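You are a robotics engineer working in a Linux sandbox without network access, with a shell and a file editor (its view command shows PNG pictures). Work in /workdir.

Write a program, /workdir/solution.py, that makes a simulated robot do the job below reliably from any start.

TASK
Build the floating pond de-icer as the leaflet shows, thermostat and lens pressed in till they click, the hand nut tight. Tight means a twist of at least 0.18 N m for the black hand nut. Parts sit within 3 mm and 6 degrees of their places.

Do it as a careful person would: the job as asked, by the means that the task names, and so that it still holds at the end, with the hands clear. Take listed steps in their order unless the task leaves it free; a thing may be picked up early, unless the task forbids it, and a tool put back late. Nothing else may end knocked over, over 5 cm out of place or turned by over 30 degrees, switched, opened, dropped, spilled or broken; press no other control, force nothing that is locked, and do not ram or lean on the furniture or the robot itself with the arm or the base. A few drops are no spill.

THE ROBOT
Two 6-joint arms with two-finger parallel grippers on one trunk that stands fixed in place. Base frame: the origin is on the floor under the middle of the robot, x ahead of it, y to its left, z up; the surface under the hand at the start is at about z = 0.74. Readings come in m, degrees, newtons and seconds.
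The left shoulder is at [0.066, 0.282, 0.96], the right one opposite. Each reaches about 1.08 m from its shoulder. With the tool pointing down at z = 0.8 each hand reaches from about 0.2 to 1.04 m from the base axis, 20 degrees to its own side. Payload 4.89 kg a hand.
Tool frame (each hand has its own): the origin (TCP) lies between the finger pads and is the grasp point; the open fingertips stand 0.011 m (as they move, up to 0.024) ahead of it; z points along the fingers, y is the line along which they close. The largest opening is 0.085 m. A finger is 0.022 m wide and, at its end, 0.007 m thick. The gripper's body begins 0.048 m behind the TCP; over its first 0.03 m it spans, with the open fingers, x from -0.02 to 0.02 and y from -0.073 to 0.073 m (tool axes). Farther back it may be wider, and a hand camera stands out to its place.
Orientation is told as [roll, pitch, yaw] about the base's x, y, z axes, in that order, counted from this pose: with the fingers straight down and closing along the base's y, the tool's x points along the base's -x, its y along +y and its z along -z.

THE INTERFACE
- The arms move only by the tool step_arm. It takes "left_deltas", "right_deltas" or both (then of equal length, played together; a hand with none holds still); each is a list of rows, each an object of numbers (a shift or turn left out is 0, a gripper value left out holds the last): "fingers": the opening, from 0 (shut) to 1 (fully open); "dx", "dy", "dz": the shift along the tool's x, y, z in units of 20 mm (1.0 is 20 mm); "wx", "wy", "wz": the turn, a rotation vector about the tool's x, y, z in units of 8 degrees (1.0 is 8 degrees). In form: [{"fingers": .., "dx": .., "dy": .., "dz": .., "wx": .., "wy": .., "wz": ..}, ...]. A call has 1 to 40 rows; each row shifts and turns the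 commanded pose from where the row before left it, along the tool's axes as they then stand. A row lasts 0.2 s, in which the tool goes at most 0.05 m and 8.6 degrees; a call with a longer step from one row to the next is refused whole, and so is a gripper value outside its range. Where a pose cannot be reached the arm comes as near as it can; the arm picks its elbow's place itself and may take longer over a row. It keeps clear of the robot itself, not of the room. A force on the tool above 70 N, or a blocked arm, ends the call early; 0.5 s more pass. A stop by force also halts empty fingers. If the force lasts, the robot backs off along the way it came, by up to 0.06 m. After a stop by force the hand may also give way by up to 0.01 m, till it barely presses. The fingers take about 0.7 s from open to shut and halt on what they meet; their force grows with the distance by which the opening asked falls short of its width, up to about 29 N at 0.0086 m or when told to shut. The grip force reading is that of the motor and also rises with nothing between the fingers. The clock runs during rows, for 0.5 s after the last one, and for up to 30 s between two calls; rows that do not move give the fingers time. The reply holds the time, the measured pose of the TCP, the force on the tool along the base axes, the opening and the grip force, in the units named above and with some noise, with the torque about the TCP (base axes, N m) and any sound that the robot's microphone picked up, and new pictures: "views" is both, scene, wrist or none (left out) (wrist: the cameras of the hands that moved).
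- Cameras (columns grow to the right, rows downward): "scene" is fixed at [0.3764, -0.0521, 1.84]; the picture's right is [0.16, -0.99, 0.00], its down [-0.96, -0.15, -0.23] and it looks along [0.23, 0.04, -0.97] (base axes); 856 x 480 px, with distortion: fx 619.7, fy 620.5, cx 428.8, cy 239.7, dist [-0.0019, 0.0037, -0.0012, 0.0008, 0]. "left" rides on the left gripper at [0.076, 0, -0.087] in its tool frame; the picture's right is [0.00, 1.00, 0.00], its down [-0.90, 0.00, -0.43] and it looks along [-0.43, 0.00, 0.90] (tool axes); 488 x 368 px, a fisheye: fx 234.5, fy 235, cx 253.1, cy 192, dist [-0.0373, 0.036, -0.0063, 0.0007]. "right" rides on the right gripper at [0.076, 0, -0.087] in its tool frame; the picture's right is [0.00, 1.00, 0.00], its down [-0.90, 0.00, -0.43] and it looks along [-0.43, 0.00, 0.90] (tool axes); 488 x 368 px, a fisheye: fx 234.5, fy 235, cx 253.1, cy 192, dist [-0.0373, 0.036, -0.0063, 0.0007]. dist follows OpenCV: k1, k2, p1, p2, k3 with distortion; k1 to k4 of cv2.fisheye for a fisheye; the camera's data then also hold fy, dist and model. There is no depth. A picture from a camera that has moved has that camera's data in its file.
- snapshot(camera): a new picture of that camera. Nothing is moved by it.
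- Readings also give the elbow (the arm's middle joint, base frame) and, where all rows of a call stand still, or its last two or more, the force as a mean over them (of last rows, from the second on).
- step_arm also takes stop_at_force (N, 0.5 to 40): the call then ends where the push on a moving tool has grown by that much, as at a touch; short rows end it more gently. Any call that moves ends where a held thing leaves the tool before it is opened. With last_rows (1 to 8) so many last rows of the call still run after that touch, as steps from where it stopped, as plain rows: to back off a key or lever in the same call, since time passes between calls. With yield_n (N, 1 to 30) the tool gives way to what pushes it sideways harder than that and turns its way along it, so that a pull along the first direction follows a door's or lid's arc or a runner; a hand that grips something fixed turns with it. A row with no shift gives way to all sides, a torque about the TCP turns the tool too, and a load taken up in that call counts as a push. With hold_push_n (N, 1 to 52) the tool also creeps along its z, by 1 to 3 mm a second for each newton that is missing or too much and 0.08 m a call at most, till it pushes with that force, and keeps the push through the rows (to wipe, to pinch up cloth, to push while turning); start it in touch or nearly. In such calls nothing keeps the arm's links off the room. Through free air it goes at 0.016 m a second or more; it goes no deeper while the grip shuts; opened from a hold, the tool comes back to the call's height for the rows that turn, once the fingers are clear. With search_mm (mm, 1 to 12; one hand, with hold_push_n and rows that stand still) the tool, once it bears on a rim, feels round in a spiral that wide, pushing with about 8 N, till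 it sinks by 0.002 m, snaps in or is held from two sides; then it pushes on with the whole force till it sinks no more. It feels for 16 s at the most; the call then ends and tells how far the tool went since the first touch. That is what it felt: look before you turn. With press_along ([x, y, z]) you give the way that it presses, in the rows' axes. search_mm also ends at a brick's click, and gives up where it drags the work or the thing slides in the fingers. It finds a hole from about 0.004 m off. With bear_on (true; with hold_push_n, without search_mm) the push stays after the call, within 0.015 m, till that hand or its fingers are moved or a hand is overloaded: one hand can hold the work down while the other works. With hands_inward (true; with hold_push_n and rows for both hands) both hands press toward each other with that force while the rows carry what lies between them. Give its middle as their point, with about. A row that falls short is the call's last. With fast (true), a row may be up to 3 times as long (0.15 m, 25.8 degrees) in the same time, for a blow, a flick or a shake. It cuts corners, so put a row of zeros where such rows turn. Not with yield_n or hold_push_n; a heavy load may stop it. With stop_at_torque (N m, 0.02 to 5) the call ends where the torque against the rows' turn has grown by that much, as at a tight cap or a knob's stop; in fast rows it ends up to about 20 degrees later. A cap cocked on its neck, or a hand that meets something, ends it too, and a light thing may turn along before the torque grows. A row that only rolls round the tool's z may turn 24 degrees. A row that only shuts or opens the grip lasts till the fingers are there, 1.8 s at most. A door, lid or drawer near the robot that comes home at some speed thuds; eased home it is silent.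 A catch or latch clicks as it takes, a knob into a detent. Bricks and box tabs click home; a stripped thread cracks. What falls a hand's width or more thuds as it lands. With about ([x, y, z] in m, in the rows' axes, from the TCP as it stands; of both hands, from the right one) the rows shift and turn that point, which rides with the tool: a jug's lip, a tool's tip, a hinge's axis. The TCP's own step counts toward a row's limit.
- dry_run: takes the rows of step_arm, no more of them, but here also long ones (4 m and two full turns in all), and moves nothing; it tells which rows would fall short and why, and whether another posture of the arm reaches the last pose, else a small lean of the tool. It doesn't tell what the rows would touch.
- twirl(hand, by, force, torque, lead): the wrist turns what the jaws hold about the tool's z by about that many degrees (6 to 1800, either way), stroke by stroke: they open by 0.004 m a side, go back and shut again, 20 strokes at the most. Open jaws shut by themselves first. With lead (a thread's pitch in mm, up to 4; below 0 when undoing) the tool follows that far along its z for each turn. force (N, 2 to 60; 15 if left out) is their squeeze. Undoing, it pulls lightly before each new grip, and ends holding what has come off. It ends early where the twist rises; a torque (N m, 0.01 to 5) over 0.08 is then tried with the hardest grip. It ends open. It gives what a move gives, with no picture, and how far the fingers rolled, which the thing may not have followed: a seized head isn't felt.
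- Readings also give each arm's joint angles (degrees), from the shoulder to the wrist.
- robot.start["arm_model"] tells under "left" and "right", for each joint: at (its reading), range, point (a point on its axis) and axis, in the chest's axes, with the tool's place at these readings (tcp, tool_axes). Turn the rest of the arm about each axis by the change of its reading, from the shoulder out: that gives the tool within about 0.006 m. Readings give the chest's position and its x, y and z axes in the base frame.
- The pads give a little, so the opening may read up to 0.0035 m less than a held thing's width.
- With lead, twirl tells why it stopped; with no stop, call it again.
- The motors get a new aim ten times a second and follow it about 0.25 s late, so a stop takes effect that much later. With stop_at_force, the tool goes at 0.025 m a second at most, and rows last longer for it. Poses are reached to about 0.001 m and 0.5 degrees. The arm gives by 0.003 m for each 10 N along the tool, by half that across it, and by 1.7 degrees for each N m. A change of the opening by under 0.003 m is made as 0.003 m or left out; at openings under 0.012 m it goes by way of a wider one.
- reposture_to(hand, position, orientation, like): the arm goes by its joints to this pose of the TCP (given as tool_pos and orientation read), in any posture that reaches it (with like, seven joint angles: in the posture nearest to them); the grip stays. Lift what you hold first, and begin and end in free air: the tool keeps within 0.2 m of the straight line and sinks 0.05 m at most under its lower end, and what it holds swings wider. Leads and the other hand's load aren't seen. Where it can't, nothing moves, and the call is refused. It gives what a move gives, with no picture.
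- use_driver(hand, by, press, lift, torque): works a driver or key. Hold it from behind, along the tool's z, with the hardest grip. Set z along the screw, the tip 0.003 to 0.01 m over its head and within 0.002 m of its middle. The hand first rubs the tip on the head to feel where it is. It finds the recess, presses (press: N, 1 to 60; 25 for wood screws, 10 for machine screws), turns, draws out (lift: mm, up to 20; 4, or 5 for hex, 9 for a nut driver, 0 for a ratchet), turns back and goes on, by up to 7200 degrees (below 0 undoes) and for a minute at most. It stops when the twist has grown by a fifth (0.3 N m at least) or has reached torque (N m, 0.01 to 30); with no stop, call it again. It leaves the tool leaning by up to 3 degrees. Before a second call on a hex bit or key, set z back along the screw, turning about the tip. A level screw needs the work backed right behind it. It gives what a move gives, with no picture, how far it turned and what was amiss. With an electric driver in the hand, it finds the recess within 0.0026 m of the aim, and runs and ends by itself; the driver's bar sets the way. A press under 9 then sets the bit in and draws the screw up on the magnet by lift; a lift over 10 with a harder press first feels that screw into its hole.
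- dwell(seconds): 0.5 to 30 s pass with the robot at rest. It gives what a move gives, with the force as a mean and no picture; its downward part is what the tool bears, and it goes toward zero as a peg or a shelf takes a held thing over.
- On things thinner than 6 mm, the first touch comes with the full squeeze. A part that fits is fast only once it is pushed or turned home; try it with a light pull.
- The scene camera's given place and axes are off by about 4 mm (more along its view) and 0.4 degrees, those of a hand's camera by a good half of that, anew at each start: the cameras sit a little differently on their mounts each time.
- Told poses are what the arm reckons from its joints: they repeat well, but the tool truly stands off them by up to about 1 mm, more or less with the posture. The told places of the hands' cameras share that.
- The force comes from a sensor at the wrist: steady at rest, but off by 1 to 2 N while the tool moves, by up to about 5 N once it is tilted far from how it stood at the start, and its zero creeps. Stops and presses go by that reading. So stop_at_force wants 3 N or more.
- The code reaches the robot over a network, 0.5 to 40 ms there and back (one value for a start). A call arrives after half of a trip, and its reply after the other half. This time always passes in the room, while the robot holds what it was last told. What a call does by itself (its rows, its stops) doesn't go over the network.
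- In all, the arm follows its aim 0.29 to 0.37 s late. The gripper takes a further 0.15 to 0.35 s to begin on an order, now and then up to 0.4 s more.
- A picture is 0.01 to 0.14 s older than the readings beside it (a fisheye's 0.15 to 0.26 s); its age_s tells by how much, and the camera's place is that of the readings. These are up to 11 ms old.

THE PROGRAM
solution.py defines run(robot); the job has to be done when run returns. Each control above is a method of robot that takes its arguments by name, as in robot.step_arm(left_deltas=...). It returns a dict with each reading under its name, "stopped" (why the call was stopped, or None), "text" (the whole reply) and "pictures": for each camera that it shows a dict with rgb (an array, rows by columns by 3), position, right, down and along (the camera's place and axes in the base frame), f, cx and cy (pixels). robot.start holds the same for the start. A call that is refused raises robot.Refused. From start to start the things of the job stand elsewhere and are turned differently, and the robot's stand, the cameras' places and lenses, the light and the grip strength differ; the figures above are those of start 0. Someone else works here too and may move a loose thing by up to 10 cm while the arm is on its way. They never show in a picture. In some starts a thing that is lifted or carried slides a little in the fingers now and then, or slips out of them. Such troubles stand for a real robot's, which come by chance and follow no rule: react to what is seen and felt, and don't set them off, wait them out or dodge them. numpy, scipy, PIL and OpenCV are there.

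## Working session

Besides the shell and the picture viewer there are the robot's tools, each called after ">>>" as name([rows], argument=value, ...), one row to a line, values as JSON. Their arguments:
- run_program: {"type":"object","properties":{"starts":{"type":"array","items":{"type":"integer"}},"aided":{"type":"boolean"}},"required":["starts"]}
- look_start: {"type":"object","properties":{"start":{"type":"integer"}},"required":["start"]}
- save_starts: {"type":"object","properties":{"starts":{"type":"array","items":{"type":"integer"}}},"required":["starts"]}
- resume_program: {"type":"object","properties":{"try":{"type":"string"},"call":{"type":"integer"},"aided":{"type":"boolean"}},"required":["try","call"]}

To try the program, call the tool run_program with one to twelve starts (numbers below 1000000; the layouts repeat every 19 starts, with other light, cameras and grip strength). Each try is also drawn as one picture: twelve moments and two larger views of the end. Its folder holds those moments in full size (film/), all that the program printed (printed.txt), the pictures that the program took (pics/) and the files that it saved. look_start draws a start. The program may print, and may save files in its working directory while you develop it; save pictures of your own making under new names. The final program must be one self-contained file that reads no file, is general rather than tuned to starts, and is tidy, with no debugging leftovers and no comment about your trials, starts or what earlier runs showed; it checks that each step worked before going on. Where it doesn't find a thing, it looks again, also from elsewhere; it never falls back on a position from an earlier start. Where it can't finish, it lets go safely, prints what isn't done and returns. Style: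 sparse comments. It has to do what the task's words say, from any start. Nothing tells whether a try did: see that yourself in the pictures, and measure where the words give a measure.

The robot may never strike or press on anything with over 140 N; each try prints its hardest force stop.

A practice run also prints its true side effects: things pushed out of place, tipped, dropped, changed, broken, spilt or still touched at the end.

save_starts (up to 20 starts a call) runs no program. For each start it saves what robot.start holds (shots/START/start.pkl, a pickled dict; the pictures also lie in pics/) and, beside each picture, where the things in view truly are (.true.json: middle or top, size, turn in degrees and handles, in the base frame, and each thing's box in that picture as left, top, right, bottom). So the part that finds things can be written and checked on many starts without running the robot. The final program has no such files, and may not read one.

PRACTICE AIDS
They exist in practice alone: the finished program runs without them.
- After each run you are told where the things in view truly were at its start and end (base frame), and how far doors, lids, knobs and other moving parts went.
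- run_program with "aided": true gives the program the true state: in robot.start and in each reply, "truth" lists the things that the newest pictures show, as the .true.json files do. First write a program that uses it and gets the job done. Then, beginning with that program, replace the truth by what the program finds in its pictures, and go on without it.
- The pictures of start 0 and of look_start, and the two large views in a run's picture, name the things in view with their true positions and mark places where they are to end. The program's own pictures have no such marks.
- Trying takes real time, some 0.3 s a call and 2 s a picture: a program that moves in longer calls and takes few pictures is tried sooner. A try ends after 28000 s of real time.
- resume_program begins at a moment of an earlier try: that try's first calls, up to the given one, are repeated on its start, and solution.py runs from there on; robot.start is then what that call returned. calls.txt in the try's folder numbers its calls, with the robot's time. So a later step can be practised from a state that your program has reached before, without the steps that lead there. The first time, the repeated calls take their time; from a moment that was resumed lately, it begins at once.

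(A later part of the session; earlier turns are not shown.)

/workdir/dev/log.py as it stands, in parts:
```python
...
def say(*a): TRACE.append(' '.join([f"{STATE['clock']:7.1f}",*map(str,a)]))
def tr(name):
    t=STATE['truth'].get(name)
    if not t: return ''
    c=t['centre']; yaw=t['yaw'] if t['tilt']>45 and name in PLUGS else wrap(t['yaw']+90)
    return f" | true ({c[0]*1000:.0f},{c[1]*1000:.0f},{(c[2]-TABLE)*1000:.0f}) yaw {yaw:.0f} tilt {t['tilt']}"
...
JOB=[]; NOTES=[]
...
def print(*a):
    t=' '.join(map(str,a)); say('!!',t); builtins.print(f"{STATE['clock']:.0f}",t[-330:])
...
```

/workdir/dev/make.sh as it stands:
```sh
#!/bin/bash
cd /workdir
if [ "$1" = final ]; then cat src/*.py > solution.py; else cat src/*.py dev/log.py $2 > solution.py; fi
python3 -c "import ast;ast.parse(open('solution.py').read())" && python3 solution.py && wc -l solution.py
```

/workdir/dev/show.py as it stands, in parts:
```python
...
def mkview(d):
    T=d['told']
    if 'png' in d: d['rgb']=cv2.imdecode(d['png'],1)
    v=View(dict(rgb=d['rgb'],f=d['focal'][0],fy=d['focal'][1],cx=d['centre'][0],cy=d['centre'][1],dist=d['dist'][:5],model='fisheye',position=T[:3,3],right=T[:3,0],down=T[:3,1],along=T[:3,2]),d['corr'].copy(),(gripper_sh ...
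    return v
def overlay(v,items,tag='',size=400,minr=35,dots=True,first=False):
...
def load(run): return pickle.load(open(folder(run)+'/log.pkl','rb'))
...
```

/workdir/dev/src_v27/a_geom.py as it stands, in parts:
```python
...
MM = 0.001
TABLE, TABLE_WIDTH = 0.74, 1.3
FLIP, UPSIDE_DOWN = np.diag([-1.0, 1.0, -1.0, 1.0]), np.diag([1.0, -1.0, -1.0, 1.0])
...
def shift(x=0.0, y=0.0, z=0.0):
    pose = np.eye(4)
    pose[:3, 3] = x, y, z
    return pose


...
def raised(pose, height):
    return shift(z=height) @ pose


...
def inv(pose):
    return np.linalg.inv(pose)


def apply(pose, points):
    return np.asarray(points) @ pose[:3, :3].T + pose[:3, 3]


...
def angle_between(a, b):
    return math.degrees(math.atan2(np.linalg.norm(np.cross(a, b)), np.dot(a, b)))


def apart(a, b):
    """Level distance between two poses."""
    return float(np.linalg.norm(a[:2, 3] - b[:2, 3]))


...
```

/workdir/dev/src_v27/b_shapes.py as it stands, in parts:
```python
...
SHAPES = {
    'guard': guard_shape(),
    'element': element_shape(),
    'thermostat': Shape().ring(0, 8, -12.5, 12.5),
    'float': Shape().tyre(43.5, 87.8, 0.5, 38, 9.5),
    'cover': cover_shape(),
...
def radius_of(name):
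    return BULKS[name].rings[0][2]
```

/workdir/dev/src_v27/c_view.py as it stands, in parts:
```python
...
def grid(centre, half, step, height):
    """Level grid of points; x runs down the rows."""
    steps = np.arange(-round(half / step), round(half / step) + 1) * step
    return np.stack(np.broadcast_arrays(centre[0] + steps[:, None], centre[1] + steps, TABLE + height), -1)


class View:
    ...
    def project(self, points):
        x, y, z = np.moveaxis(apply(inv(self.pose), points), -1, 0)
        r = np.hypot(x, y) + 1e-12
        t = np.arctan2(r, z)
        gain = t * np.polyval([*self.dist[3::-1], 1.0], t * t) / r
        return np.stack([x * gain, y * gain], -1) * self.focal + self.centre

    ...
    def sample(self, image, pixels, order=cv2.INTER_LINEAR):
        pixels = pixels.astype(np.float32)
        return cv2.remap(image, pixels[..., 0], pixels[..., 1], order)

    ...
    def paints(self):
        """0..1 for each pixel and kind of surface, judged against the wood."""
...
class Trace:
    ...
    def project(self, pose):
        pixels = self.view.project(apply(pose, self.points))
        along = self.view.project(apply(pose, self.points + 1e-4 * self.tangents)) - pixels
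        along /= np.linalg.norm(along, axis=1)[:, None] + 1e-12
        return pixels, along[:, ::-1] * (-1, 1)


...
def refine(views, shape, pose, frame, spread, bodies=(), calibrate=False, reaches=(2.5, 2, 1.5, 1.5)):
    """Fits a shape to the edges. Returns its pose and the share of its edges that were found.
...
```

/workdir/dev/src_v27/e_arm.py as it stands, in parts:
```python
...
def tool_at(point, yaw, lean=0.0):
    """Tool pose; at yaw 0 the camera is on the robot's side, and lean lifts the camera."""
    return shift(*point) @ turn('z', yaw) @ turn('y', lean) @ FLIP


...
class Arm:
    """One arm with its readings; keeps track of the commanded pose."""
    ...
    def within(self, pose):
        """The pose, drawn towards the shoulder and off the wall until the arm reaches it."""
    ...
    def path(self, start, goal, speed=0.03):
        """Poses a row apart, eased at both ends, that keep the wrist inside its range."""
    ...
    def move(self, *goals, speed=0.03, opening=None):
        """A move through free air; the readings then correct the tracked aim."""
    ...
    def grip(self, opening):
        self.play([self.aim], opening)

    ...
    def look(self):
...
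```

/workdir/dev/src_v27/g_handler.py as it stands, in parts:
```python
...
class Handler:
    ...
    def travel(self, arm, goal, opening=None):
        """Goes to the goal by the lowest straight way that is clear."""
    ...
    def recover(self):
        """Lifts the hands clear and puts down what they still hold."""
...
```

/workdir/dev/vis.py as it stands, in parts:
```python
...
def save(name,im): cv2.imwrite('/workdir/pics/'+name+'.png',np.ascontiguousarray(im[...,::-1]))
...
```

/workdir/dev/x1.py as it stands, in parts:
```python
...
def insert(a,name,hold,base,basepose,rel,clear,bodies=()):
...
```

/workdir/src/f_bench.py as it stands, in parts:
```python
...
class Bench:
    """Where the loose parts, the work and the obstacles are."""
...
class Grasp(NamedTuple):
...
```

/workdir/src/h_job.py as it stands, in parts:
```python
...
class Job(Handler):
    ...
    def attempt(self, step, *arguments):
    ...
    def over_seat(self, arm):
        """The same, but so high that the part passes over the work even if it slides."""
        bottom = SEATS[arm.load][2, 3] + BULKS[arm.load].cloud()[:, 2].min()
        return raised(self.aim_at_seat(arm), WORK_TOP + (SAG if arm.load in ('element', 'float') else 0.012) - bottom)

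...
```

```bash
cd /workdir && cat > dev/mkres.py <<'EOF'
import pickle,glob,base64,sys
S=[]
for f in sorted(glob.glob('/workdir/runs/030_*/state.pkl')):
    for n,s in pickle.load(open(f,'rb')).items(): S.append(s)
open('/workdir/dev/h_res.py','w').write('''
import base64,os
STATES=pickle.loads(base64.b64decode(%r))
RECOVER=%s
'''%(base64.b64encode(pickle.dumps(S)),sys.argv[1])+r'''
def init(self,robot):
    JOB.append(self)
    s=min(STATES,key=lambda s:abs(s['clock']-robot.start['clock'])); STATE['clock']=robot.start['clock']
    self.arms=[Arm.__new__(Arm) for _ in range(2)]
    for a,d in zip(self.arms,s['arms']):
        a.__dict__.update(d,robot=robot); a.grasp=a.grasp and Grasp(*a.grasp)
    self.bench=Bench(); self.bench.__dict__.update(s['bench'])
    self.refused,self.hand,self.undone=robot.Refused,self.arms[s['hand']],s['undone']
    self.setbacks=collections.Counter(); self.first_looks={self.hand.load:(self.hand,None,self.bench.work)}
Job.__init__=init
def build(self):
    arm=self.hand; name=arm.load; rng=np.random.default_rng(int.from_bytes(os.urandom(4),'big'))
    aside = shift(-0.075, 1.7 * arm.grasp.hold[1, 3] * (arm.load == 'float'))
    a,b,c=raised(arm.aim,self.over_seat(arm)[2,3]-arm.aim[2,3]),arm.within(self.over_seat(arm)@aside),self.over_seat(arm)
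    way=[p for p in arm.path(a,b,0.005)+arm.path(b,c,0.005) if apart(p@arm.grasp.hold,self.bench.work)<radius_of(name)+0.06]
    p=shift(*rng.normal(0,0.004,2))@way[rng.integers(len(way))]
    self.travel(arm,p)
    arm.grip(0.085); arm.grip(0.085)
    arm.move(raised(arm.aim,0.05))
    w=self.bench.work; load,arm.load=arm.load,None; back=arm.aim; mid=(w+p@arm.grasp.hold)[:3,3]/2; mid[2]=TABLE
    for x,y,yaw in ((0.03,0,0),(0.03,0.05,-70),(0.03,-0.05,70),(0.17,0,0))[:1 if RECOVER else 4]:
        arm.move(arm.within(tool_at(mid+(x,y,0.2),yaw))); v=arm.look()
        t=STATE['truth'].get(name)
        say(f'  v{v.index} dropped',tr(name),tr('guard'))
    if t: builtins.print('DROPPED',name,'from',np.round(apply(inv(w),(p@arm.grasp.hold)[:3,3])*1000),'to',np.round(apply(inv(w),t['centre'])*1000),'tilt',t['tilt'])
    if RECOVER:
        arm.move(back); arm.load=load; self.recover()
        self.attempt(self.install,name); builtins.print('INSTALLED',name)
Job.build=build
if not RECOVER: Job.leave=lambda s:None
''')
EOF
python3 dev/mkres.py False && dev/make.sh log dev/h_res.py; sed -n 60,64p runs/030_start138/calls.txt | cut -c1-150
```

```text
1946 solution.py
60 139.5 s step_arm
61 139.5 s snapshot
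62 144.5 s step_arm
63 144.5 s snapshot
64 147.2 s step_arm
```

>>> resume_program(try="030_start138", call=175, aided=true)

```text
start 138: the program ran to its end; ended at 411 s after 12 calls; force stops 0; side effects: none; picture: runs/031_start138/film.png
truly, at the start (base frame, m): slotted heater guard middle [0.781, -0.042, 0.79], turned -101.0 degrees; heating element middle [0.558, -0.194, 0.774], turned -1.0 degrees; ring float middle [0.688, 0.184, 0.759], turned 10.0 degrees; teal cover middle [0.752, -0.243, 0.748], turned 126.0 degrees; red thermostat middle [0.668, -0.412, 0.748], turned 59.0 degrees; black hand nut middle [0.512, -0.319, 0.749], turned -114.0 degrees; amber lens middle [0.765, 0.351, 0.748], turned 66.0 degrees
truly, at the end (base frame, m): slotted heater guard middle [0.613, -0.038, 0.79], turned -89.0 degrees; heating element middle [0.614, -0.038, 0.784], turned -88.0 degrees; ring float middle [0.613, -0.038, 0.79], turned 12.0 degrees; teal cover middle [0.764, -0.047, 0.748], turned -82.0 degrees; red thermostat middle [0.583, -0.04, 0.769], turned -112.0 degrees; black hand nut middle [0.512, -0.319, 0.749], turned -114.0 degrees; amber lens middle [0.765, 0.351, 0.748], turned 66.0 degrees; leaflet middle [0.999, -0.05, 0.873], turned -90.0 degrees
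DROPPED cover from [ 35.   2. 117.] to [150. -13.   8.] tilt 0
END 411 s, cpu 1 calls 12 views 4
```

>>> resume_program(try="030_start138", call=175, aided=true)

```text
start 138: the program ran to its end; ended at 411 s after 12 calls; force stops 0; side effects: none; picture: runs/032_start138/film.png
truly, at the start (base frame, m): slotted heater guard middle [0.781, -0.042, 0.79], turned -101.0 degrees; heating element middle [0.558, -0.194, 0.774], turned -1.0 degrees; ring float middle [0.688, 0.184, 0.759], turned 10.0 degrees; teal cover middle [0.752, -0.243, 0.748], turned 126.0 degrees; red thermostat middle [0.668, -0.412, 0.748], turned 59.0 degrees; black hand nut middle [0.512, -0.319, 0.749], turned -114.0 degrees; amber lens middle [0.765, 0.351, 0.748], turned 66.0 degrees
truly, at the end (base frame, m): slotted heater guard middle [0.613, -0.038, 0.79], turned -89.0 degrees; heating element middle [0.614, -0.038, 0.784], turned -88.0 degrees; ring float middle [0.613, -0.037, 0.79], turned 11.0 degrees; teal cover middle [0.72, -0.143, 0.748], turned -73.0 degrees; red thermostat middle [0.583, -0.04, 0.769], turned -112.0 degrees; black hand nut middle [0.512, -0.319, 0.749], turned -114.0 degrees; amber lens middle [0.765, 0.351, 0.748], turned 66.0 degrees; leaflet middle [0.999, -0.05, 0.873], turned -90.0 degrees
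DROPPED cover from [ 83. -66. 117.] to [ 104. -108.    8.] tilt 0
END 411 s, cpu 1 calls 12 views 4
```

>>> resume_program(try="030_start138", call=175, aided=true)

```text
start 138: the program ran to its end; ended at 411 s after 12 calls; force stops 0; side effects: none; picture: runs/033_start138/film.png
truly, at the start (base frame, m): slotted heater guard middle [0.781, -0.042, 0.79], turned -101.0 degrees; heating element middle [0.558, -0.194, 0.774], turned -1.0 degrees; ring float middle [0.688, 0.184, 0.759], turned 10.0 degrees; teal cover middle [0.752, -0.243, 0.748], turned 126.0 degrees; red thermostat middle [0.668, -0.412, 0.748], turned 59.0 degrees; black hand nut middle [0.512, -0.319, 0.749], turned -114.0 degrees; amber lens middle [0.765, 0.351, 0.748], turned 66.0 degrees
truly, at the end (base frame, m): slotted heater guard middle [0.613, -0.038, 0.79], turned -89.0 degrees; heating element middle [0.614, -0.038, 0.784], turned -88.0 degrees; ring float middle [0.614, -0.038, 0.79], turned 12.0 degrees; teal cover middle [0.772, -0.036, 0.748], turned -95.0 degrees; red thermostat middle [0.583, -0.04, 0.769], turned -112.0 degrees; black hand nut middle [0.512, -0.319, 0.749], turned -114.0 degrees; amber lens middle [0.765, 0.351, 0.748], turned 66.0 degrees; leaflet middle [0.999, -0.05, 0.873], turned -90.0 degrees
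DROPPED cover from [ 47.  -2. 117.] to [159.  -2.   8.] tilt 0
END 411 s, cpu 1 calls 12 views 4
```

>>> resume_program(try="030_start138", call=175, aided=true)

```text
start 138: the program ran to its end; ended at 410 s after 12 calls; force stops 0; side effects: none; picture: runs/034_start138/film.png
truly, at the start (base frame, m): slotted heater guard middle [0.781, -0.042, 0.79], turned -101.0 degrees; heating element middle [0.558, -0.194, 0.774], turned -1.0 degrees; ring float middle [0.688, 0.184, 0.759], turned 10.0 degrees; teal cover middle [0.752, -0.243, 0.748], turned 126.0 degrees; red thermostat middle [0.668, -0.412, 0.748], turned 59.0 degrees; black hand nut middle [0.512, -0.319, 0.749], turned -114.0 degrees; amber lens middle [0.765, 0.351, 0.748], turned 66.0 degrees
truly, at the end (base frame, m): slotted heater guard middle [0.613, -0.038, 0.79], turned -89.0 degrees; heating element middle [0.614, -0.038, 0.784], turned -88.0 degrees; ring float middle [0.614, -0.038, 0.79], turned 12.0 degrees; teal cover middle [0.753, -0.071, 0.748], turned -114.0 degrees; red thermostat middle [0.583, -0.04, 0.769], turned -112.0 degrees; black hand nut middle [0.512, -0.319, 0.749], turned -114.0 degrees; amber lens middle [0.765, 0.351, 0.748], turned 66.0 degrees; leaflet middle [0.999, -0.05, 0.873], turned -90.0 degrees
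DROPPED cover from [ 75. -28. 117.] to [139. -37.   8.] tilt 180
END 410 s, cpu 1 calls 12 views 4
```

>>> resume_program(try="030_start139", call=207, aided=true)

```text
start 139: the program ran to its end; ended at 468 s after 12 calls; force stops 0; side effects: none; picture: runs/035_start139/film.png
truly, at the start (base frame, m): slotted heater guard middle [0.828, 0.095, 0.79], turned -92.0 degrees; heating element middle [0.667, -0.071, 0.774], turned -115.0 degrees; ring float middle [0.766, 0.297, 0.759], turned -81.0 degrees; teal cover middle [0.838, -0.097, 0.748], turned -110.0 degrees; red thermostat middle [0.617, 0.077, 0.748], turned -88.0 degrees; black hand nut middle [0.761, -0.213, 0.749], turned 15.0 degrees; amber lens middle [0.708, 0.138, 0.748], turned -14.0 degrees
truly, at the end (base frame, m): slotted heater guard middle [0.503, 0.002, 0.79], turned -93.0 degrees; heating element middle [0.504, 0.001, 0.784], turned -92.0 degrees; ring float middle [0.503, 0.001, 0.79], turned -94.0 degrees; teal cover middle [0.654, 0.002, 0.748], turned -95.0 degrees; red thermostat middle [0.473, 0.002, 0.769], turned -155.0 degrees; black hand nut middle [0.761, -0.213, 0.749], turned 15.0 degrees; amber lens middle [0.708, 0.138, 0.748], turned -14.0 degrees; leaflet middle [1.049, 0.1, 0.873], turned -90.0 degrees
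DROPPED cover from [ 65.   1. 117.] to [151.   8.   8.] tilt 0
END 468 s, cpu 1 calls 12 views 4
```

>>> resume_program(try="030_start139", call=207, aided=true)

```text
start 139: the program ran to its end; ended at 468 s after 12 calls; force stops 0; side effects: none; picture: runs/036_start139/film.png
truly, at the start (base frame, m): slotted heater guard middle [0.828, 0.095, 0.79], turned -92.0 degrees; heating element middle [0.667, -0.071, 0.774], turned -115.0 degrees; ring float middle [0.766, 0.297, 0.759], turned -81.0 degrees; teal cover middle [0.838, -0.097, 0.748], turned -110.0 degrees; red thermostat middle [0.617, 0.077, 0.748], turned -88.0 degrees; black hand nut middle [0.761, -0.213, 0.749], turned 15.0 degrees; amber lens middle [0.708, 0.138, 0.748], turned -14.0 degrees
truly, at the end (base frame, m): slotted heater guard middle [0.503, 0.001, 0.79], turned -93.0 degrees; heating element middle [0.504, 0.001, 0.784], turned -92.0 degrees; ring float middle [0.504, 0.001, 0.79], turned -94.0 degrees; teal cover middle [0.504, 0.001, 0.817], turned -93.0 degrees; black hand nut middle [0.761, -0.213, 0.749], turned 15.0 degrees; amber lens middle [0.708, 0.138, 0.748], turned -14.0 degrees; leaflet middle [1.049, 0.1, 0.873], turned -90.0 degrees
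DROPPED cover from [  2.  -1. 117.] to [ 2. -1. 77.] tilt 0
END 468 s, cpu 1 calls 12 views 4
```

>>> resume_program(try="030_start139", call=207, aided=true)

```text
start 139: the program ran to its end; ended at 467 s after 12 calls; force stops 0; side effects: none; picture: runs/037_start139/film.png
truly, at the start (base frame, m): slotted heater guard middle [0.828, 0.095, 0.79], turned -92.0 degrees; heating element middle [0.667, -0.071, 0.774], turned -115.0 degrees; ring float middle [0.766, 0.297, 0.759], turned -81.0 degrees; teal cover middle [0.838, -0.097, 0.748], turned -110.0 degrees; red thermostat middle [0.617, 0.077, 0.748], turned -88.0 degrees; black hand nut middle [0.761, -0.213, 0.749], turned 15.0 degrees; amber lens middle [0.708, 0.138, 0.748], turned -14.0 degrees
truly, at the end (base frame, m): slotted heater guard middle [0.503, 0.002, 0.79], turned -93.0 degrees; heating element middle [0.504, 0.001, 0.784], turned -92.0 degrees; ring float middle [0.503, 0.001, 0.79], turned -94.0 degrees; teal cover middle [0.652, -0.022, 0.748], turned -79.0 degrees; red thermostat middle [0.473, 0.002, 0.769], turned -155.0 degrees; black hand nut middle [0.761, -0.213, 0.749], turned 15.0 degrees; amber lens middle [0.708, 0.138, 0.748], turned -14.0 degrees; leaflet middle [1.049, 0.1, 0.873], turned -90.0 degrees
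DROPPED cover from [101.  -7. 117.] to [151. -16.   8.] tilt 0
END 467 s, cpu 1 calls 12 views 4
```

>>> resume_program(try="030_start139", call=69, aided=true)

```text
start 139: the program ran to its end; ended at 164 s after 12 calls; force stops 0; side effects: none; picture: runs/038_start139/film.png
truly, at the start (base frame, m): slotted heater guard middle [0.828, 0.095, 0.79], turned -92.0 degrees; heating element middle [0.667, -0.071, 0.774], turned -115.0 degrees; ring float middle [0.766, 0.297, 0.759], turned -81.0 degrees; teal cover middle [0.838, -0.097, 0.748], turned -110.0 degrees; red thermostat middle [0.617, 0.077, 0.748], turned -88.0 degrees; black hand nut middle [0.761, -0.213, 0.749], turned 15.0 degrees; amber lens middle [0.708, 0.138, 0.748], turned -14.0 degrees
truly, at the end (base frame, m): slotted heater guard middle [0.497, 0.0, 0.79], turned -94.0 degrees; heating element middle [0.593, -0.049, 0.794], turned -75.0 degrees; ring float middle [0.766, 0.297, 0.759], turned -81.0 degrees; teal cover middle [0.838, -0.097, 0.748], turned -110.0 degrees; red thermostat middle [0.617, 0.077, 0.748], turned -88.0 degrees; black hand nut middle [0.761, -0.213, 0.749], turned 15.0 degrees; amber lens middle [0.708, 0.138, 0.748], turned -14.0 degrees; leaflet middle [1.049, 0.1, 0.873], turned -90.0 degrees
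DROPPED element from [101. -29. 130.] to [ 94. -43.  54.] tilt 29
END 164 s, cpu 1 calls 12 views 4
```

>>> resume_program(try="030_start139", call=69, aided=true)

```text
start 139: the program ran to its end; ended at 164 s after 12 calls; force stops 0; side effects: none; picture: runs/039_start139/film.png
truly, at the start (base frame, m): slotted heater guard middle [0.828, 0.095, 0.79], turned -92.0 degrees; heating element middle [0.667, -0.071, 0.774], turned -115.0 degrees; ring float middle [0.766, 0.297, 0.759], turned -81.0 degrees; teal cover middle [0.838, -0.097, 0.748], turned -110.0 degrees; red thermostat middle [0.617, 0.077, 0.748], turned -88.0 degrees; black hand nut middle [0.761, -0.213, 0.749], turned 15.0 degrees; amber lens middle [0.708, 0.138, 0.748], turned -14.0 degrees
truly, at the end (base frame, m): slotted heater guard middle [0.494, -0.002, 0.79], turned -90.0 degrees; heating element middle [0.731, 0.021, 0.771], turned 31.0 degrees; ring float middle [0.766, 0.297, 0.759], turned -81.0 degrees; teal cover middle [0.838, -0.097, 0.748], turned -110.0 degrees; red thermostat middle [0.617, 0.077, 0.748], turned -88.0 degrees; black hand nut middle [0.761, -0.213, 0.749], turned 15.0 degrees; amber lens middle [0.708, 0.138, 0.748], turned -14.0 degrees; leaflet middle [1.049, 0.1, 0.873], turned -90.0 degrees
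DROPPED element from [ 51.  -2. 130.] to [228.  32.  31.] tilt 120
END 164 s, cpu 1 calls 12 views 4
```

>>> resume_program(try="030_start138", call=61, aided=true)

```text
start 138: the program ran to its end; ended at 162 s after 12 calls; force stops 0; side effects: none; picture: runs/040_start138/film.png
truly, at the start (base frame, m): slotted heater guard middle [0.781, -0.042, 0.79], turned -101.0 degrees; heating element middle [0.558, -0.194, 0.774], turned -1.0 degrees; ring float middle [0.688, 0.184, 0.759], turned 10.0 degrees; teal cover middle [0.752, -0.243, 0.748], turned 126.0 degrees; red thermostat middle [0.668, -0.412, 0.748], turned 59.0 degrees; black hand nut middle [0.512, -0.319, 0.749], turned -114.0 degrees; amber lens middle [0.765, 0.351, 0.748], turned 66.0 degrees
truly, at the end (base frame, m): slotted heater guard middle [0.611, -0.036, 0.79], turned -89.0 degrees; heating element middle [0.626, -0.147, 0.792], turned -97.0 degrees; ring float middle [0.688, 0.184, 0.759], turned 10.0 degrees; teal cover middle [0.752, -0.243, 0.748], turned 126.0 degrees; red thermostat middle [0.668, -0.412, 0.748], turned 59.0 degrees; black hand nut middle [0.512, -0.319, 0.749], turned -114.0 degrees; amber lens middle [0.765, 0.351, 0.748], turned 66.0 degrees; leaflet middle [0.999, -0.05, 0.873], turned -90.0 degrees
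DROPPED element from [ -17. -101.  130.] to [  13. -109.   52.] tilt 25
END 162 s, cpu 1 calls 12 views 4
```

>>> resume_program(try="030_start138", call=61, aided=true)

```text
start 138: the program ran to its end; ended at 163 s after 12 calls; force stops 0; side effects: none; picture: runs/041_start138/film.png
truly, at the start (base frame, m): slotted heater guard middle [0.781, -0.042, 0.79], turned -101.0 degrees; heating element middle [0.558, -0.194, 0.774], turned -1.0 degrees; ring float middle [0.688, 0.184, 0.759], turned 10.0 degrees; teal cover middle [0.752, -0.243, 0.748], turned 126.0 degrees; red thermostat middle [0.668, -0.412, 0.748], turned 59.0 degrees; black hand nut middle [0.512, -0.319, 0.749], turned -114.0 degrees; amber lens middle [0.765, 0.351, 0.748], turned 66.0 degrees
truly, at the end (base frame, m): slotted heater guard middle [0.612, -0.039, 0.79], turned -88.0 degrees; heating element middle [0.76, -0.195, 0.761], turned 171.0 degrees; ring float middle [0.688, 0.184, 0.759], turned 10.0 degrees; teal cover middle [0.752, -0.243, 0.748], turned 126.0 degrees; red thermostat middle [0.668, -0.412, 0.748], turned 59.0 degrees; black hand nut middle [0.512, -0.319, 0.749], turned -114.0 degrees; amber lens middle [0.765, 0.351, 0.748], turned 66.0 degrees; leaflet middle [0.999, -0.05, 0.873], turned -90.0 degrees
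DROPPED element from [ 39. -44. 130.] to [ 146. -159.   21.] tilt 137
END 163 s, cpu 1 calls 12 views 4
```

>>> resume_program(try="030_start138", call=61, aided=true)

```text
start 138: the program ran to its end; ended at 163 s after 12 calls; force stops 0; side effects: none; picture: runs/042_start138/film.png
truly, at the start (base frame, m): slotted heater guard middle [0.781, -0.042, 0.79], turned -101.0 degrees; heating element middle [0.558, -0.194, 0.774], turned -1.0 degrees; ring float middle [0.688, 0.184, 0.759], turned 10.0 degrees; teal cover middle [0.752, -0.243, 0.748], turned 126.0 degrees; red thermostat middle [0.668, -0.412, 0.748], turned 59.0 degrees; black hand nut middle [0.512, -0.319, 0.749], turned -114.0 degrees; amber lens middle [0.765, 0.351, 0.748], turned 66.0 degrees
truly, at the end (base frame, m): slotted heater guard middle [0.586, -0.04, 0.79], turned -91.0 degrees; heating element middle [0.697, -0.038, 0.795], turned -92.0 degrees; ring float middle [0.688, 0.184, 0.759], turned 10.0 degrees; teal cover middle [0.752, -0.243, 0.748], turned 126.0 degrees; red thermostat middle [0.668, -0.412, 0.748], turned 59.0 degrees; black hand nut middle [0.512, -0.319, 0.749], turned -114.0 degrees; amber lens middle [0.765, 0.351, 0.748], turned 66.0 degrees; leaflet middle [0.999, -0.05, 0.873], turned -90.0 degrees
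DROPPED element from [ 40.  -1. 130.] to [86. -1. 55.] tilt 28
END 163 s, cpu 1 calls 12 views 4
```

```bash
cd /workdir && cat > dev/t_fall.py <<'EOF'
import sys; sys.path.insert(0,'/workdir/dev')
from show import *
import time,re
from scipy.optimize import differential_evolution
CASES=[('29:130',[21,22,23],'element'),('29:131',[21,22,23],'element'),('29:132',[21,22,23],'element'),('29:137',[21,22,23],'element'),('29:136',[21,22,23],'element'),
 ('38',[0,1,2],'element'),('39',[0,1,2],'element'),('40',[0,1,2],'element'),('41',[0,1,2],'element'),('42',[0,1,2],'element'),
 ('29:133',[58,59,60],'float'),('29:134',[58,59,60],'float'),('29:135',[54,55,56],'float'),('29:136',[64,65,66],'float'),
 ('31',[0,1,2],'cover'),('34',[0,1,2],'cover'),('36',[0,1,2],'cover')]
def case(c):
    L=load(c[0]); vs=[mkview(L[i][1]) for i in c[1]]; t=next(L[i][1]['truth'][c[2]] for i in c[1] if c[2] in L[i][1]['truth'])
    return vs,t,L[c[1][0]][1]['things']
if __name__=='__main__':
    ims=[]
    for c in CASES[:10:1]+CASES[10:12]:
        vs,t,_=case(c); v=vs[1]; p=v.project(np.array(t['centre'])); k=1.9
        M=np.array([[k,0,130-k*p[0]],[0,k,130-k*p[1]]])
        ims.append(np.vstack([cv2.warpAffine(v.rgb,M,(260,260),flags=cv2.INTER_CUBIC),cv2.warpAffine(np.uint8(np.dstack([v.paints['light'],v.paints['solid']*.5,v.paints['dark']])*255),M,(260,260))]))
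    save('a',grid_(ims,6))
EOF
python3 dev/t_fall.py
```

```text
(no output)
```

View /workdir/pics/a.png

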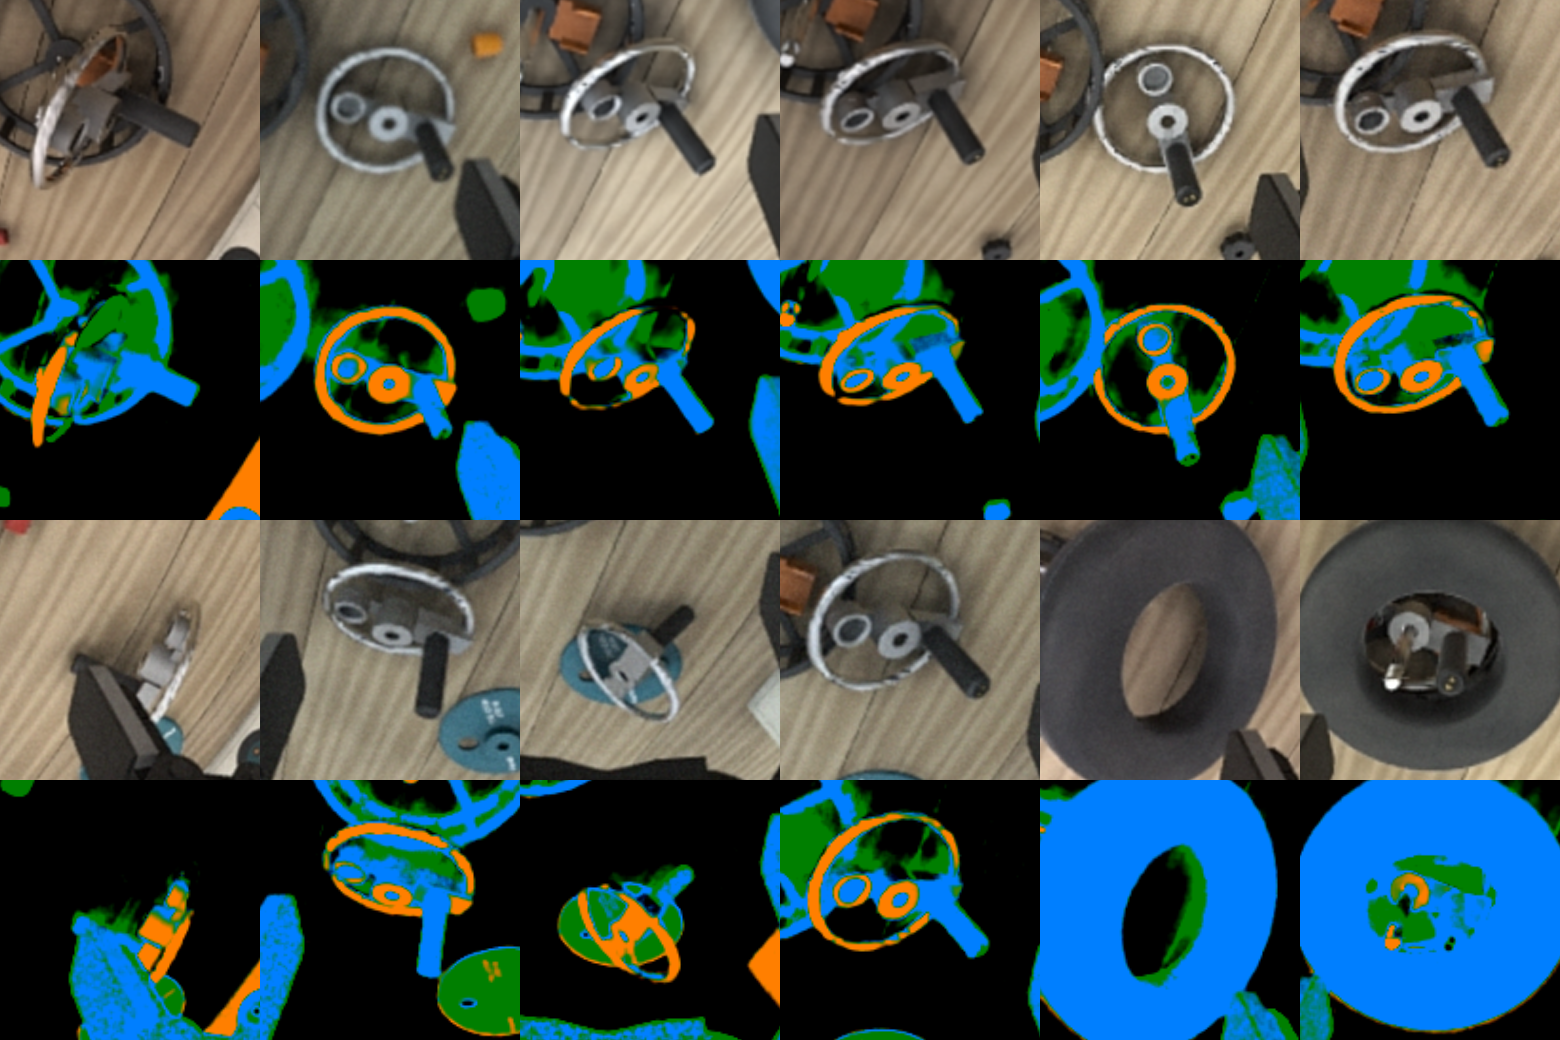

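```bash
cd /workdir && cat > dev/t_fall2.py <<'EOF'
import sys; sys.path.insert(0,'/workdir/dev')
from t_fall import *
def hoop(radius, z, count=24, x=0.0):
    return [(x + radius * math.cos(a), radius * math.sin(a), z) for a in np.arange(count) * 2 * np.pi / count]

# paint, its weight and places (mm) that tell how a big part lies when it has fallen
FALLEN = {
    'element': [('light', 0.6, hoop(51.5, 3) + hoop(9.5, 22, 4)), ('light', -0.5, hoop(66, 3, 12)),
                ('dark', 0.4, [p for z in (25, 45, 64) for p in hoop(5, z, 4, 32.5)])],
    'float': [('dark', 1, hoop(84, 19) + hoop(47, 19, 12) + hoop(65, 35, 8) + hoop(65, 3, 8))],
    'cover': [('teal', 1, hoop(54, 2) + hoop(14, 15, 4)), ('teal', -1, hoop(66, 2, 12))],
}

def fit_fallen(views, name, centre, bodies, seed=0, N=6000):
    """Fits a big part that lies any way up near this point. Returns its pose and the share of edges found."""
    random = np.random.default_rng(seed)
    def rate(poses, blur):
        score = -30 * np.maximum(TABLE - 0.003 - (poses[:, 2, :3] @ hull.T).min(1) - poses[:, 2, 3], 0)
        for view, (paint, weight, marks) in itertools.product(views, FALLEN[name]):
            image = cv2.GaussianBlur(view.paints[paint] * view.unhidden, (0, 0), blur)
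            points = np.multiply(marks, MM) @ poses[:, :3, :3].transpose(0, 2, 1) + poses[:, None, :3, 3]
            score += weight * view.sample(image, view.project(points)).mean(1) / len(views)
        return score
    hull = np.vstack([marks for _, weight, marks in FALLEN[name] if weight > 0]) * MM
    def jolts(count, scale):
        moves = np.tile(np.eye(4), (count, 1, 1))
        moves[:, :3, 3] = random.normal(0, 1, (count, 3)) * scale[0]
        moves[:, :3, :3] = Rotation.from_rotvec(random.normal(0, 1, (count, 3)) * scale[1]).as_matrix()
        return moves
    poses = shift(*centre[:2], TABLE+0.05) @ jolts(N, ((0.09, 0.09, 0.025), 2))
    for spread in np.geomspace(1, 0.06, 14):
        scores = rate(poses, 1+5*spread)
        for _ in range(6):
            trials = poses @ jolts(len(poses), np.multiply((0.012, 0.3), spread))
            ratings = rate(trials, 1+5*spread)
            poses[ratings > scores], scores = trials[ratings > scores], np.maximum(ratings, scores)
        best = np.argsort(-scores)[:max(len(poses) * 2 // 3, 200)]
        poses, scores = poses[best], scores[best]
    pose = poses[0]
    fitted, match = refine(views, SHAPES[name], pose, pose, [4, 4, 4, 5, 5, 5], bodies, reaches=(5, 4, 3, 2, 1.5))
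    return fitted, match, scores[0], np.linalg.norm((fitted-pose)[:3,3])*1000
MID=dict(element=34.3,float=19,cover=8.4)
if __name__=='__main__':
    ims=[]
    for c in CASES:
        vs,t,things=case(c); work=dict(things)['guard']
        for seed in range(2):
            t0=time.time(); p,m,s,d=fit_fallen(vs,c[2],work[:3,3]+(0.06,0,0),[],seed)
            e=np.linalg.norm(apply(p,[0,0,MID[c[2]]*MM])-t['centre'])*1000
            print(c[0],c[2],'err %.1f tilt %.0f/%d match %.2f score %.2f moved %.1f t %.1f'%(e,angle_between(p[:3,2],[0,0,1]),t['tilt'],m,s,d,time.time()-t0))
        ims.append(overlay(vs[1],[(c[2],p)],c[0],260,minr=70))
    save('a',grid_(ims,6))
EOF
python3 dev/t_fall2.py
```

```text
29:130 element err 197.0 tilt 135/70 match 0.31 score 0.50 moved 5.3 t 2.3
29:130 element err 192.2 tilt 152/70 match 0.27 score 0.51 moved 5.5 t 2.1
29:131 element err 1.1 tilt 1/0 match 0.66 score 0.79 moved 3.5 t 2.0
29:131 element err 1.1 tilt 1/0 match 0.66 score 0.80 moved 2.2 t 2.3
29:132 element err 1.1 tilt 32/33 match 0.76 score 0.59 moved 3.1 t 2.5
29:132 element err 1.1 tilt 32/33 match 0.76 score 0.56 moved 6.9 t 2.2
29:137 element err 1.8 tilt 32/32 match 0.75 score 0.63 moved 2.9 t 2.2
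29:137 element err 1.9 tilt 32/32 match 0.75 score 0.62 moved 3.4 t 2.2
29:136 element err 1.3 tilt 0/0 match 0.92 score 0.62 moved 6.5 t 2.3
29:136 element err 1.3 tilt 0/0 match 0.92 score 0.69 moved 1.7 t 2.1
38 element err 2.2 tilt 28/29 match 0.87 score 0.62 moved 6.8 t 2.2
38 element err 2.2 tilt 28/29 match 0.87 score 0.69 moved 2.6 t 2.1
39 element err 382.4 tilt 76/120 match 0.25 score 0.37 moved 4.0 t 2.2
39 element err 354.0 tilt 56/120 match 0.21 score 0.38 moved 4.0 t 2.3
40 element err 1.3 tilt 25/25 match 0.84 score 0.80 moved 1.9 t 2.3
40 element err 1.3 tilt 25/25 match 0.84 score 0.80 moved 2.8 t 2.1
41 element err 241.8 tilt 128/137 match 0.39 score 0.38 moved 4.1 t 2.1
41 element err 207.3 tilt 157/137 match 0.36 score 0.37 moved 10.9 t 2.1
42 element err 1.9 tilt 27/28 match 0.79 score 0.64 moved 3.4 t 2.1
42 element err 1.9 tilt 27/28 match 0.79 score 0.64 moved 1.3 t 2.2
29:133 float err 1.3 tilt 150/30 match 0.00 score 1.00 moved 0.9 t 1.8
29:133 float err 2.9 tilt 147/30 match 0.09 score 1.00 moved 0.9 t 1.6
29:134 float err 1.2 tilt 5/4 match 0.74 score 1.00 moved 6.4 t 1.7
29:134 float err 1.2 tilt 5/4 match 0.74 score 1.00 moved 5.1 t 1.6
29:135 float err 1.0 tilt 32/30 match 0.48 score 0.99 moved 7.2 t 1.8
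29:135 float err 1.1 tilt 32/30 match 0.48 score 0.99 moved 5.2 t 1.7
29:136 float err 1.0 tilt 15/14 match 0.49 score 0.92 moved 4.9 t 1.8
29:136 float err 1.0 tilt 15/14 match 0.50 score 0.92 moved 5.5 t 1.7
31 cover err 1.1 tilt 0/0 match 0.54 score 0.86 moved 3.9 t 1.6
31 cover err 1.1 tilt 0/0 match 0.55 score 0.86 moved 3.3 t 1.6
34 cover err 14.8 tilt 1/180 match 0.36 score 0.89 moved 2.6 t 1.7
34 cover err 14.9 tilt 1/180 match 0.35 score 0.89 moved 2.0 t 1.8
36 cover err 1.9 tilt 1/0 match 0.53 score 0.99 moved 1.3 t 1.9
36 cover err 11.5 tilt 180/0 match 0.84 score 0.99 moved 1.7 t 1.8
```

```bash
cd /workdir && python3 - <<'EOF'
import sys; sys.path.insert(0,'dev')
from t_fall import *
ims=[]
for r,idx in (('39',range(4)),('41',range(4)),('29:130',(21,22,23))):
    L=load(r)
    for i in idx: ims.append(cv2.resize(mkview(L[i][1]).rgb,(400,302)))
save('a',grid_(ims,4))
EOF
```

```text
(no output)
```

View /workdir/pics/a.png

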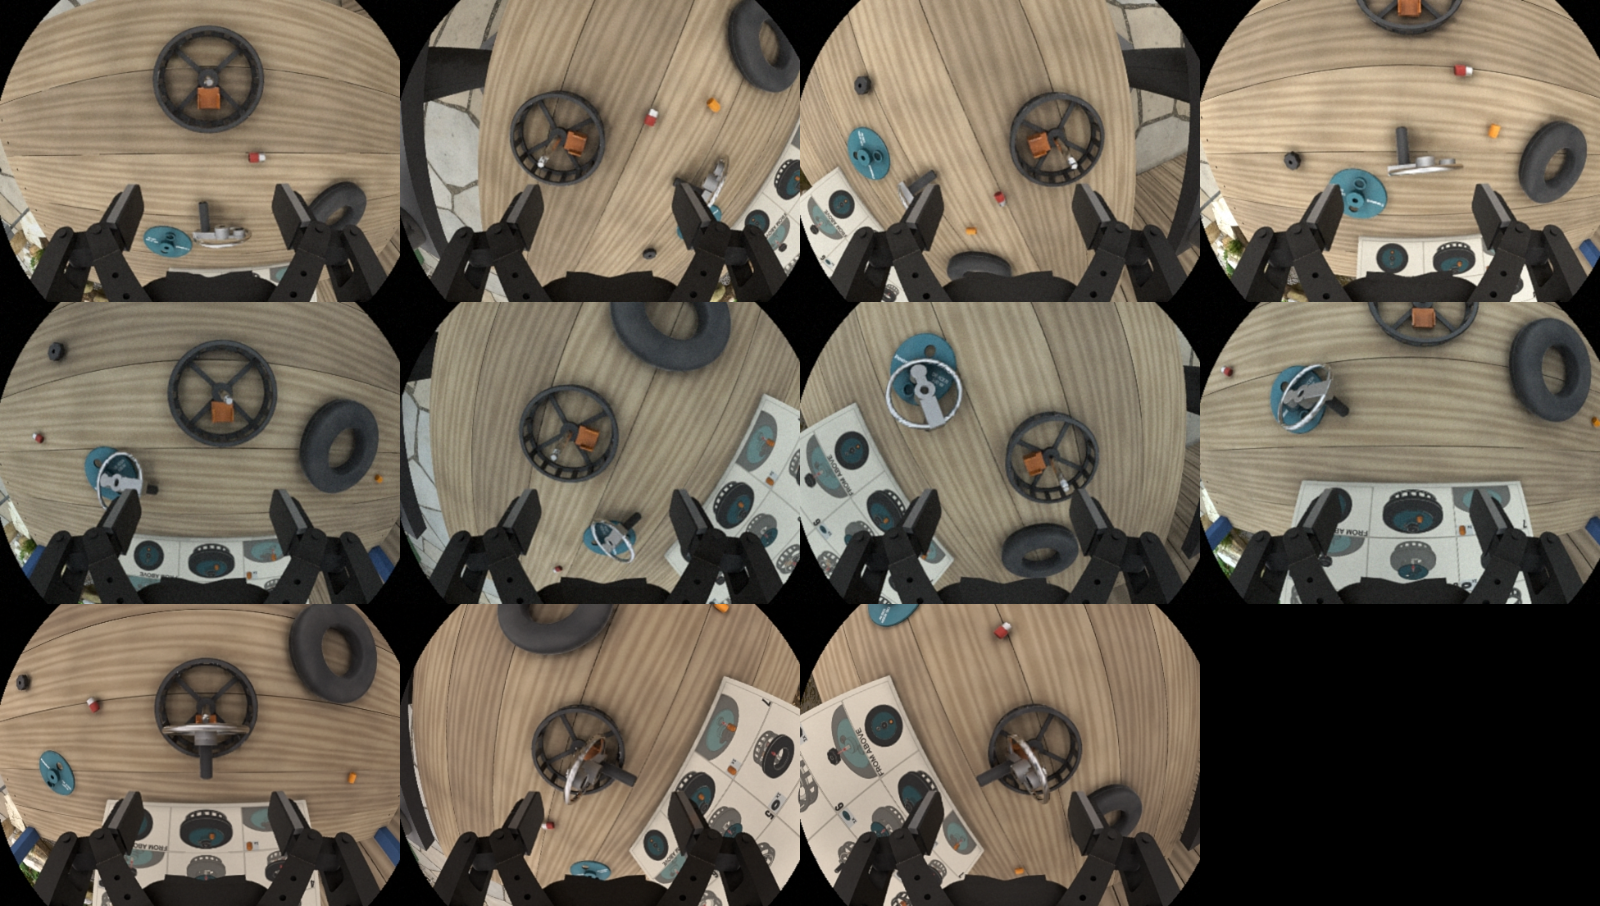

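```bash
cd /workdir && cat > dev/t_fall2.py <<'EOF'
import sys; sys.path.insert(0,'/workdir/dev')
from t_fall import *
from multiprocessing import Pool
cv2.setNumThreads(1)
def hoop(radius, z, count=24, x=0.0):
    return [(x + radius * math.cos(a), radius * math.sin(a), z) for a in np.arange(count) * 2 * np.pi / count]

FALLEN = {
    'element': [('light', 0.6, hoop(51.5, 3)), ('light', -0.6, hoop(66, 3, 12)),
                ('dark', 0.35, hoop(5, 28, 3, 32.5) + hoop(5, 46, 3, 32.5) + hoop(5, 64, 3, 32.5)),
                ('dark', -0.2, hoop(20, 58, 8, 32.5)), ('grey', 0.25, hoop(8, 18, 4) + hoop(8, 12, 4, -31) + hoop(6, 8, 4, 32))],
    'float': [('dark', 1, hoop(84, 19) + hoop(47, 19, 12) + hoop(65, 35, 8) + hoop(65, 3, 8))],
    'cover': [('teal', 1, hoop(54, 2) + hoop(14, 15, 4)), ('teal', -1, hoop(66, 2, 12))],
}
def jolts(random, count, distance, angle):
    moves = np.tile(np.eye(4), (count, 1, 1))
    moves[:, :3, 3] = random.normal(0, distance, (count, 3))
    moves[:, :3, :3] = Rotation.from_rotvec(random.normal(0, angle, (count, 3))).as_matrix()
    return moves

def fit_fallen(views, name, centre, bodies, seed=0, N=2000):
    random = np.random.default_rng(seed)
    hull = np.vstack([marks for _, weight, marks in FALLEN[name] if weight > 0]) * MM
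    @functools.cache
    def blurred(view,paint,blur): return cv2.GaussianBlur(view.paints[paint] * view.unhidden, (0, 0), blur)
    def rate(poses, blur):
        score = -30 * np.maximum(TABLE - 0.003 - (poses[:, 2, :3] @ hull.T).min(1) - poses[:, 2, 3], 0)
        for view, (paint, weight, marks) in itertools.product(views, FALLEN[name]):
            points = np.multiply(marks, MM) @ poses[:, :3, :3].transpose(0, 2, 1) + poses[:, None, :3, 3]
            score += weight * view.sample(blurred(view,paint,blur), view.project(points)).mean(1) / len(views)
        return score
    fits=[]
    for start in grid(centre,0.16,0.08,0.05).reshape(-1,3):
        poses = shift(*start) @ jolts(random, N, 0.025, 2)
        for spread in np.geomspace(1, 0.08, 10):
            scores = rate(poses, 1+4*spread)
            for _ in range(6):
                trials = poses @ jolts(random,len(poses), 0.01*spread, 0.3*spread)
                ratings = rate(trials, 1+4*spread)
                poses[ratings > scores], scores = trials[ratings > scores], np.maximum(ratings, scores)
            best = np.argsort(-scores)[:max(len(poses) // 2, 100)]
            poses, scores = poses[best], scores[best]
        pose = poses[0]
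        if name=='float' and pose[2,2]<0: pose=pose@shift(z=0.0385)@UPSIDE_DOWN
        fitted, match = refine(views, SHAPES[name], pose, pose, [4, 4, 4, 5, 5, 5], bodies, reaches=(5, 4, 3, 2, 1.5))
        fits.append((match+rate(fitted[None],1)[0],match,fitted))
    return sorted(fits,key=lambda f:-f[0])
MID=dict(element=34.3,float=19,cover=8.4)
def one(c):
    if ':' not in c[0]: c=(c[0],[0,1,2,3],c[2])
    vs,t,things=case(c); work=dict(things)['guard']
    t0=time.time(); fits=fit_fallen(vs,c[2],work[:3,3]+(0.06,0,0),[])
    err=lambda p:np.linalg.norm(apply(p,[0,0,MID[c[2]]*MM])-t['centre'])*1000
    s,m,p=fits[0]; good=[f for f in fits if err(f[2])<5]; bad=[f for f in fits if err(f[2])>=5]
    print(c[0],c[2],'err %.1f tilt %.0f/%d match %.2f score %.2f t %.1f'%(err(p),angle_between(p[:3,2],[0,0,1]),t['tilt'],m,s,time.time()-t0),'good',len(good),[round(f[0],2) for f in good[:1]],'bad %.2f %.2f'%bad[0][:2] if bad else '')
    return overlay(vs[1],[(c[2],p)],c[0],260,minr=70)
if __name__=='__main__':
    save('a',grid_(Pool(4).map(one,CASES),6))
EOF
nproc; OMP_NUM_THREADS=1 OPENBLAS_NUM_THREADS=1 python3 dev/t_fall2.py
```

```text
2
```

```bash
cd /workdir && sed -i 's/Pool(4)/Pool(2)/' dev/t_fall2.py && OMP_NUM_THREADS=1 OPENBLAS_NUM_THREADS=1 python3 -u dev/t_fall2.py
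```

```text
29:130 element err 3.6 tilt 71/70 match 0.55 score 1.18 t 14.5 good 3 [np.float64(1.18)] bad 0.92 0.40
29:137 element err 1.8 tilt 32/32 match 0.75 score 1.49 t 15.0 good 3 [np.float64(1.49)] bad 1.10 0.44
29:131 element err 1.1 tilt 1/0 match 0.66 score 1.64 t 15.2 good 6 [np.float64(1.64)] bad 1.00 0.48
29:136 element err 1.3 tilt 0/0 match 0.92 score 1.80 t 15.9 good 5 [np.float64(1.8)] bad 0.91 0.47
29:132 element err 1.2 tilt 32/33 match 0.77 score 1.50 t 14.0 good 4 [np.float64(1.5)] bad 0.82 0.44
38 element err 2.3 tilt 28/29 match 0.86 score 1.70 t 19.6 good 6 [np.float64(1.7)] bad 0.78 0.27
39 element err 4.5 tilt 136/120 match 0.55 score 0.85 t 19.6 good 1 [np.float64(0.85)] bad 0.79 0.40
42 element err 1.6 tilt 27/28 match 0.73 score 1.56 t 20.4 good 5 [np.float64(1.56)] bad 1.14 0.39
29:133 float err 2.3 tilt 30/30 match 0.57 score 1.56 t 8.6 good 14 [np.float64(1.56)] bad 0.98 0.23
40 element err 1.1 tilt 25/25 match 0.78 score 1.65 t 18.8 good 4 [np.float64(1.65)] bad 0.89 0.34
29:134 float err 1.2 tilt 5/4 match 0.74 score 1.74 t 9.2 good 11 [np.float64(1.74)] bad 1.26 0.29
29:135 float err 1.6 tilt 30/30 match 0.52 score 1.50 t 9.4 good 13 [np.float64(1.5)] bad 1.26 0.29
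41 element err 2.0 tilt 138/137 match 0.74 score 1.36 t 18.5 good 2 [np.float64(1.36)] bad 1.01 0.55
29:136 float err 1.0 tilt 15/14 match 0.50 score 1.39 t 9.0 good 11 [np.float64(1.39)] bad 0.93 0.14
34 cover err 1.9 tilt 179/180 match 0.76 score 1.66 t 11.5 good 5 [np.float64(1.66)] bad 1.28 0.37
31 cover err 1.4 tilt 0/0 match 0.72 score 1.60 t 13.2 good 8 [np.float64(1.6)] bad 1.00 0.26
36 cover err 11.5 tilt 179/0 match 0.85 score 1.68 t 11.6 good 0 [] bad 1.68 0.85
```

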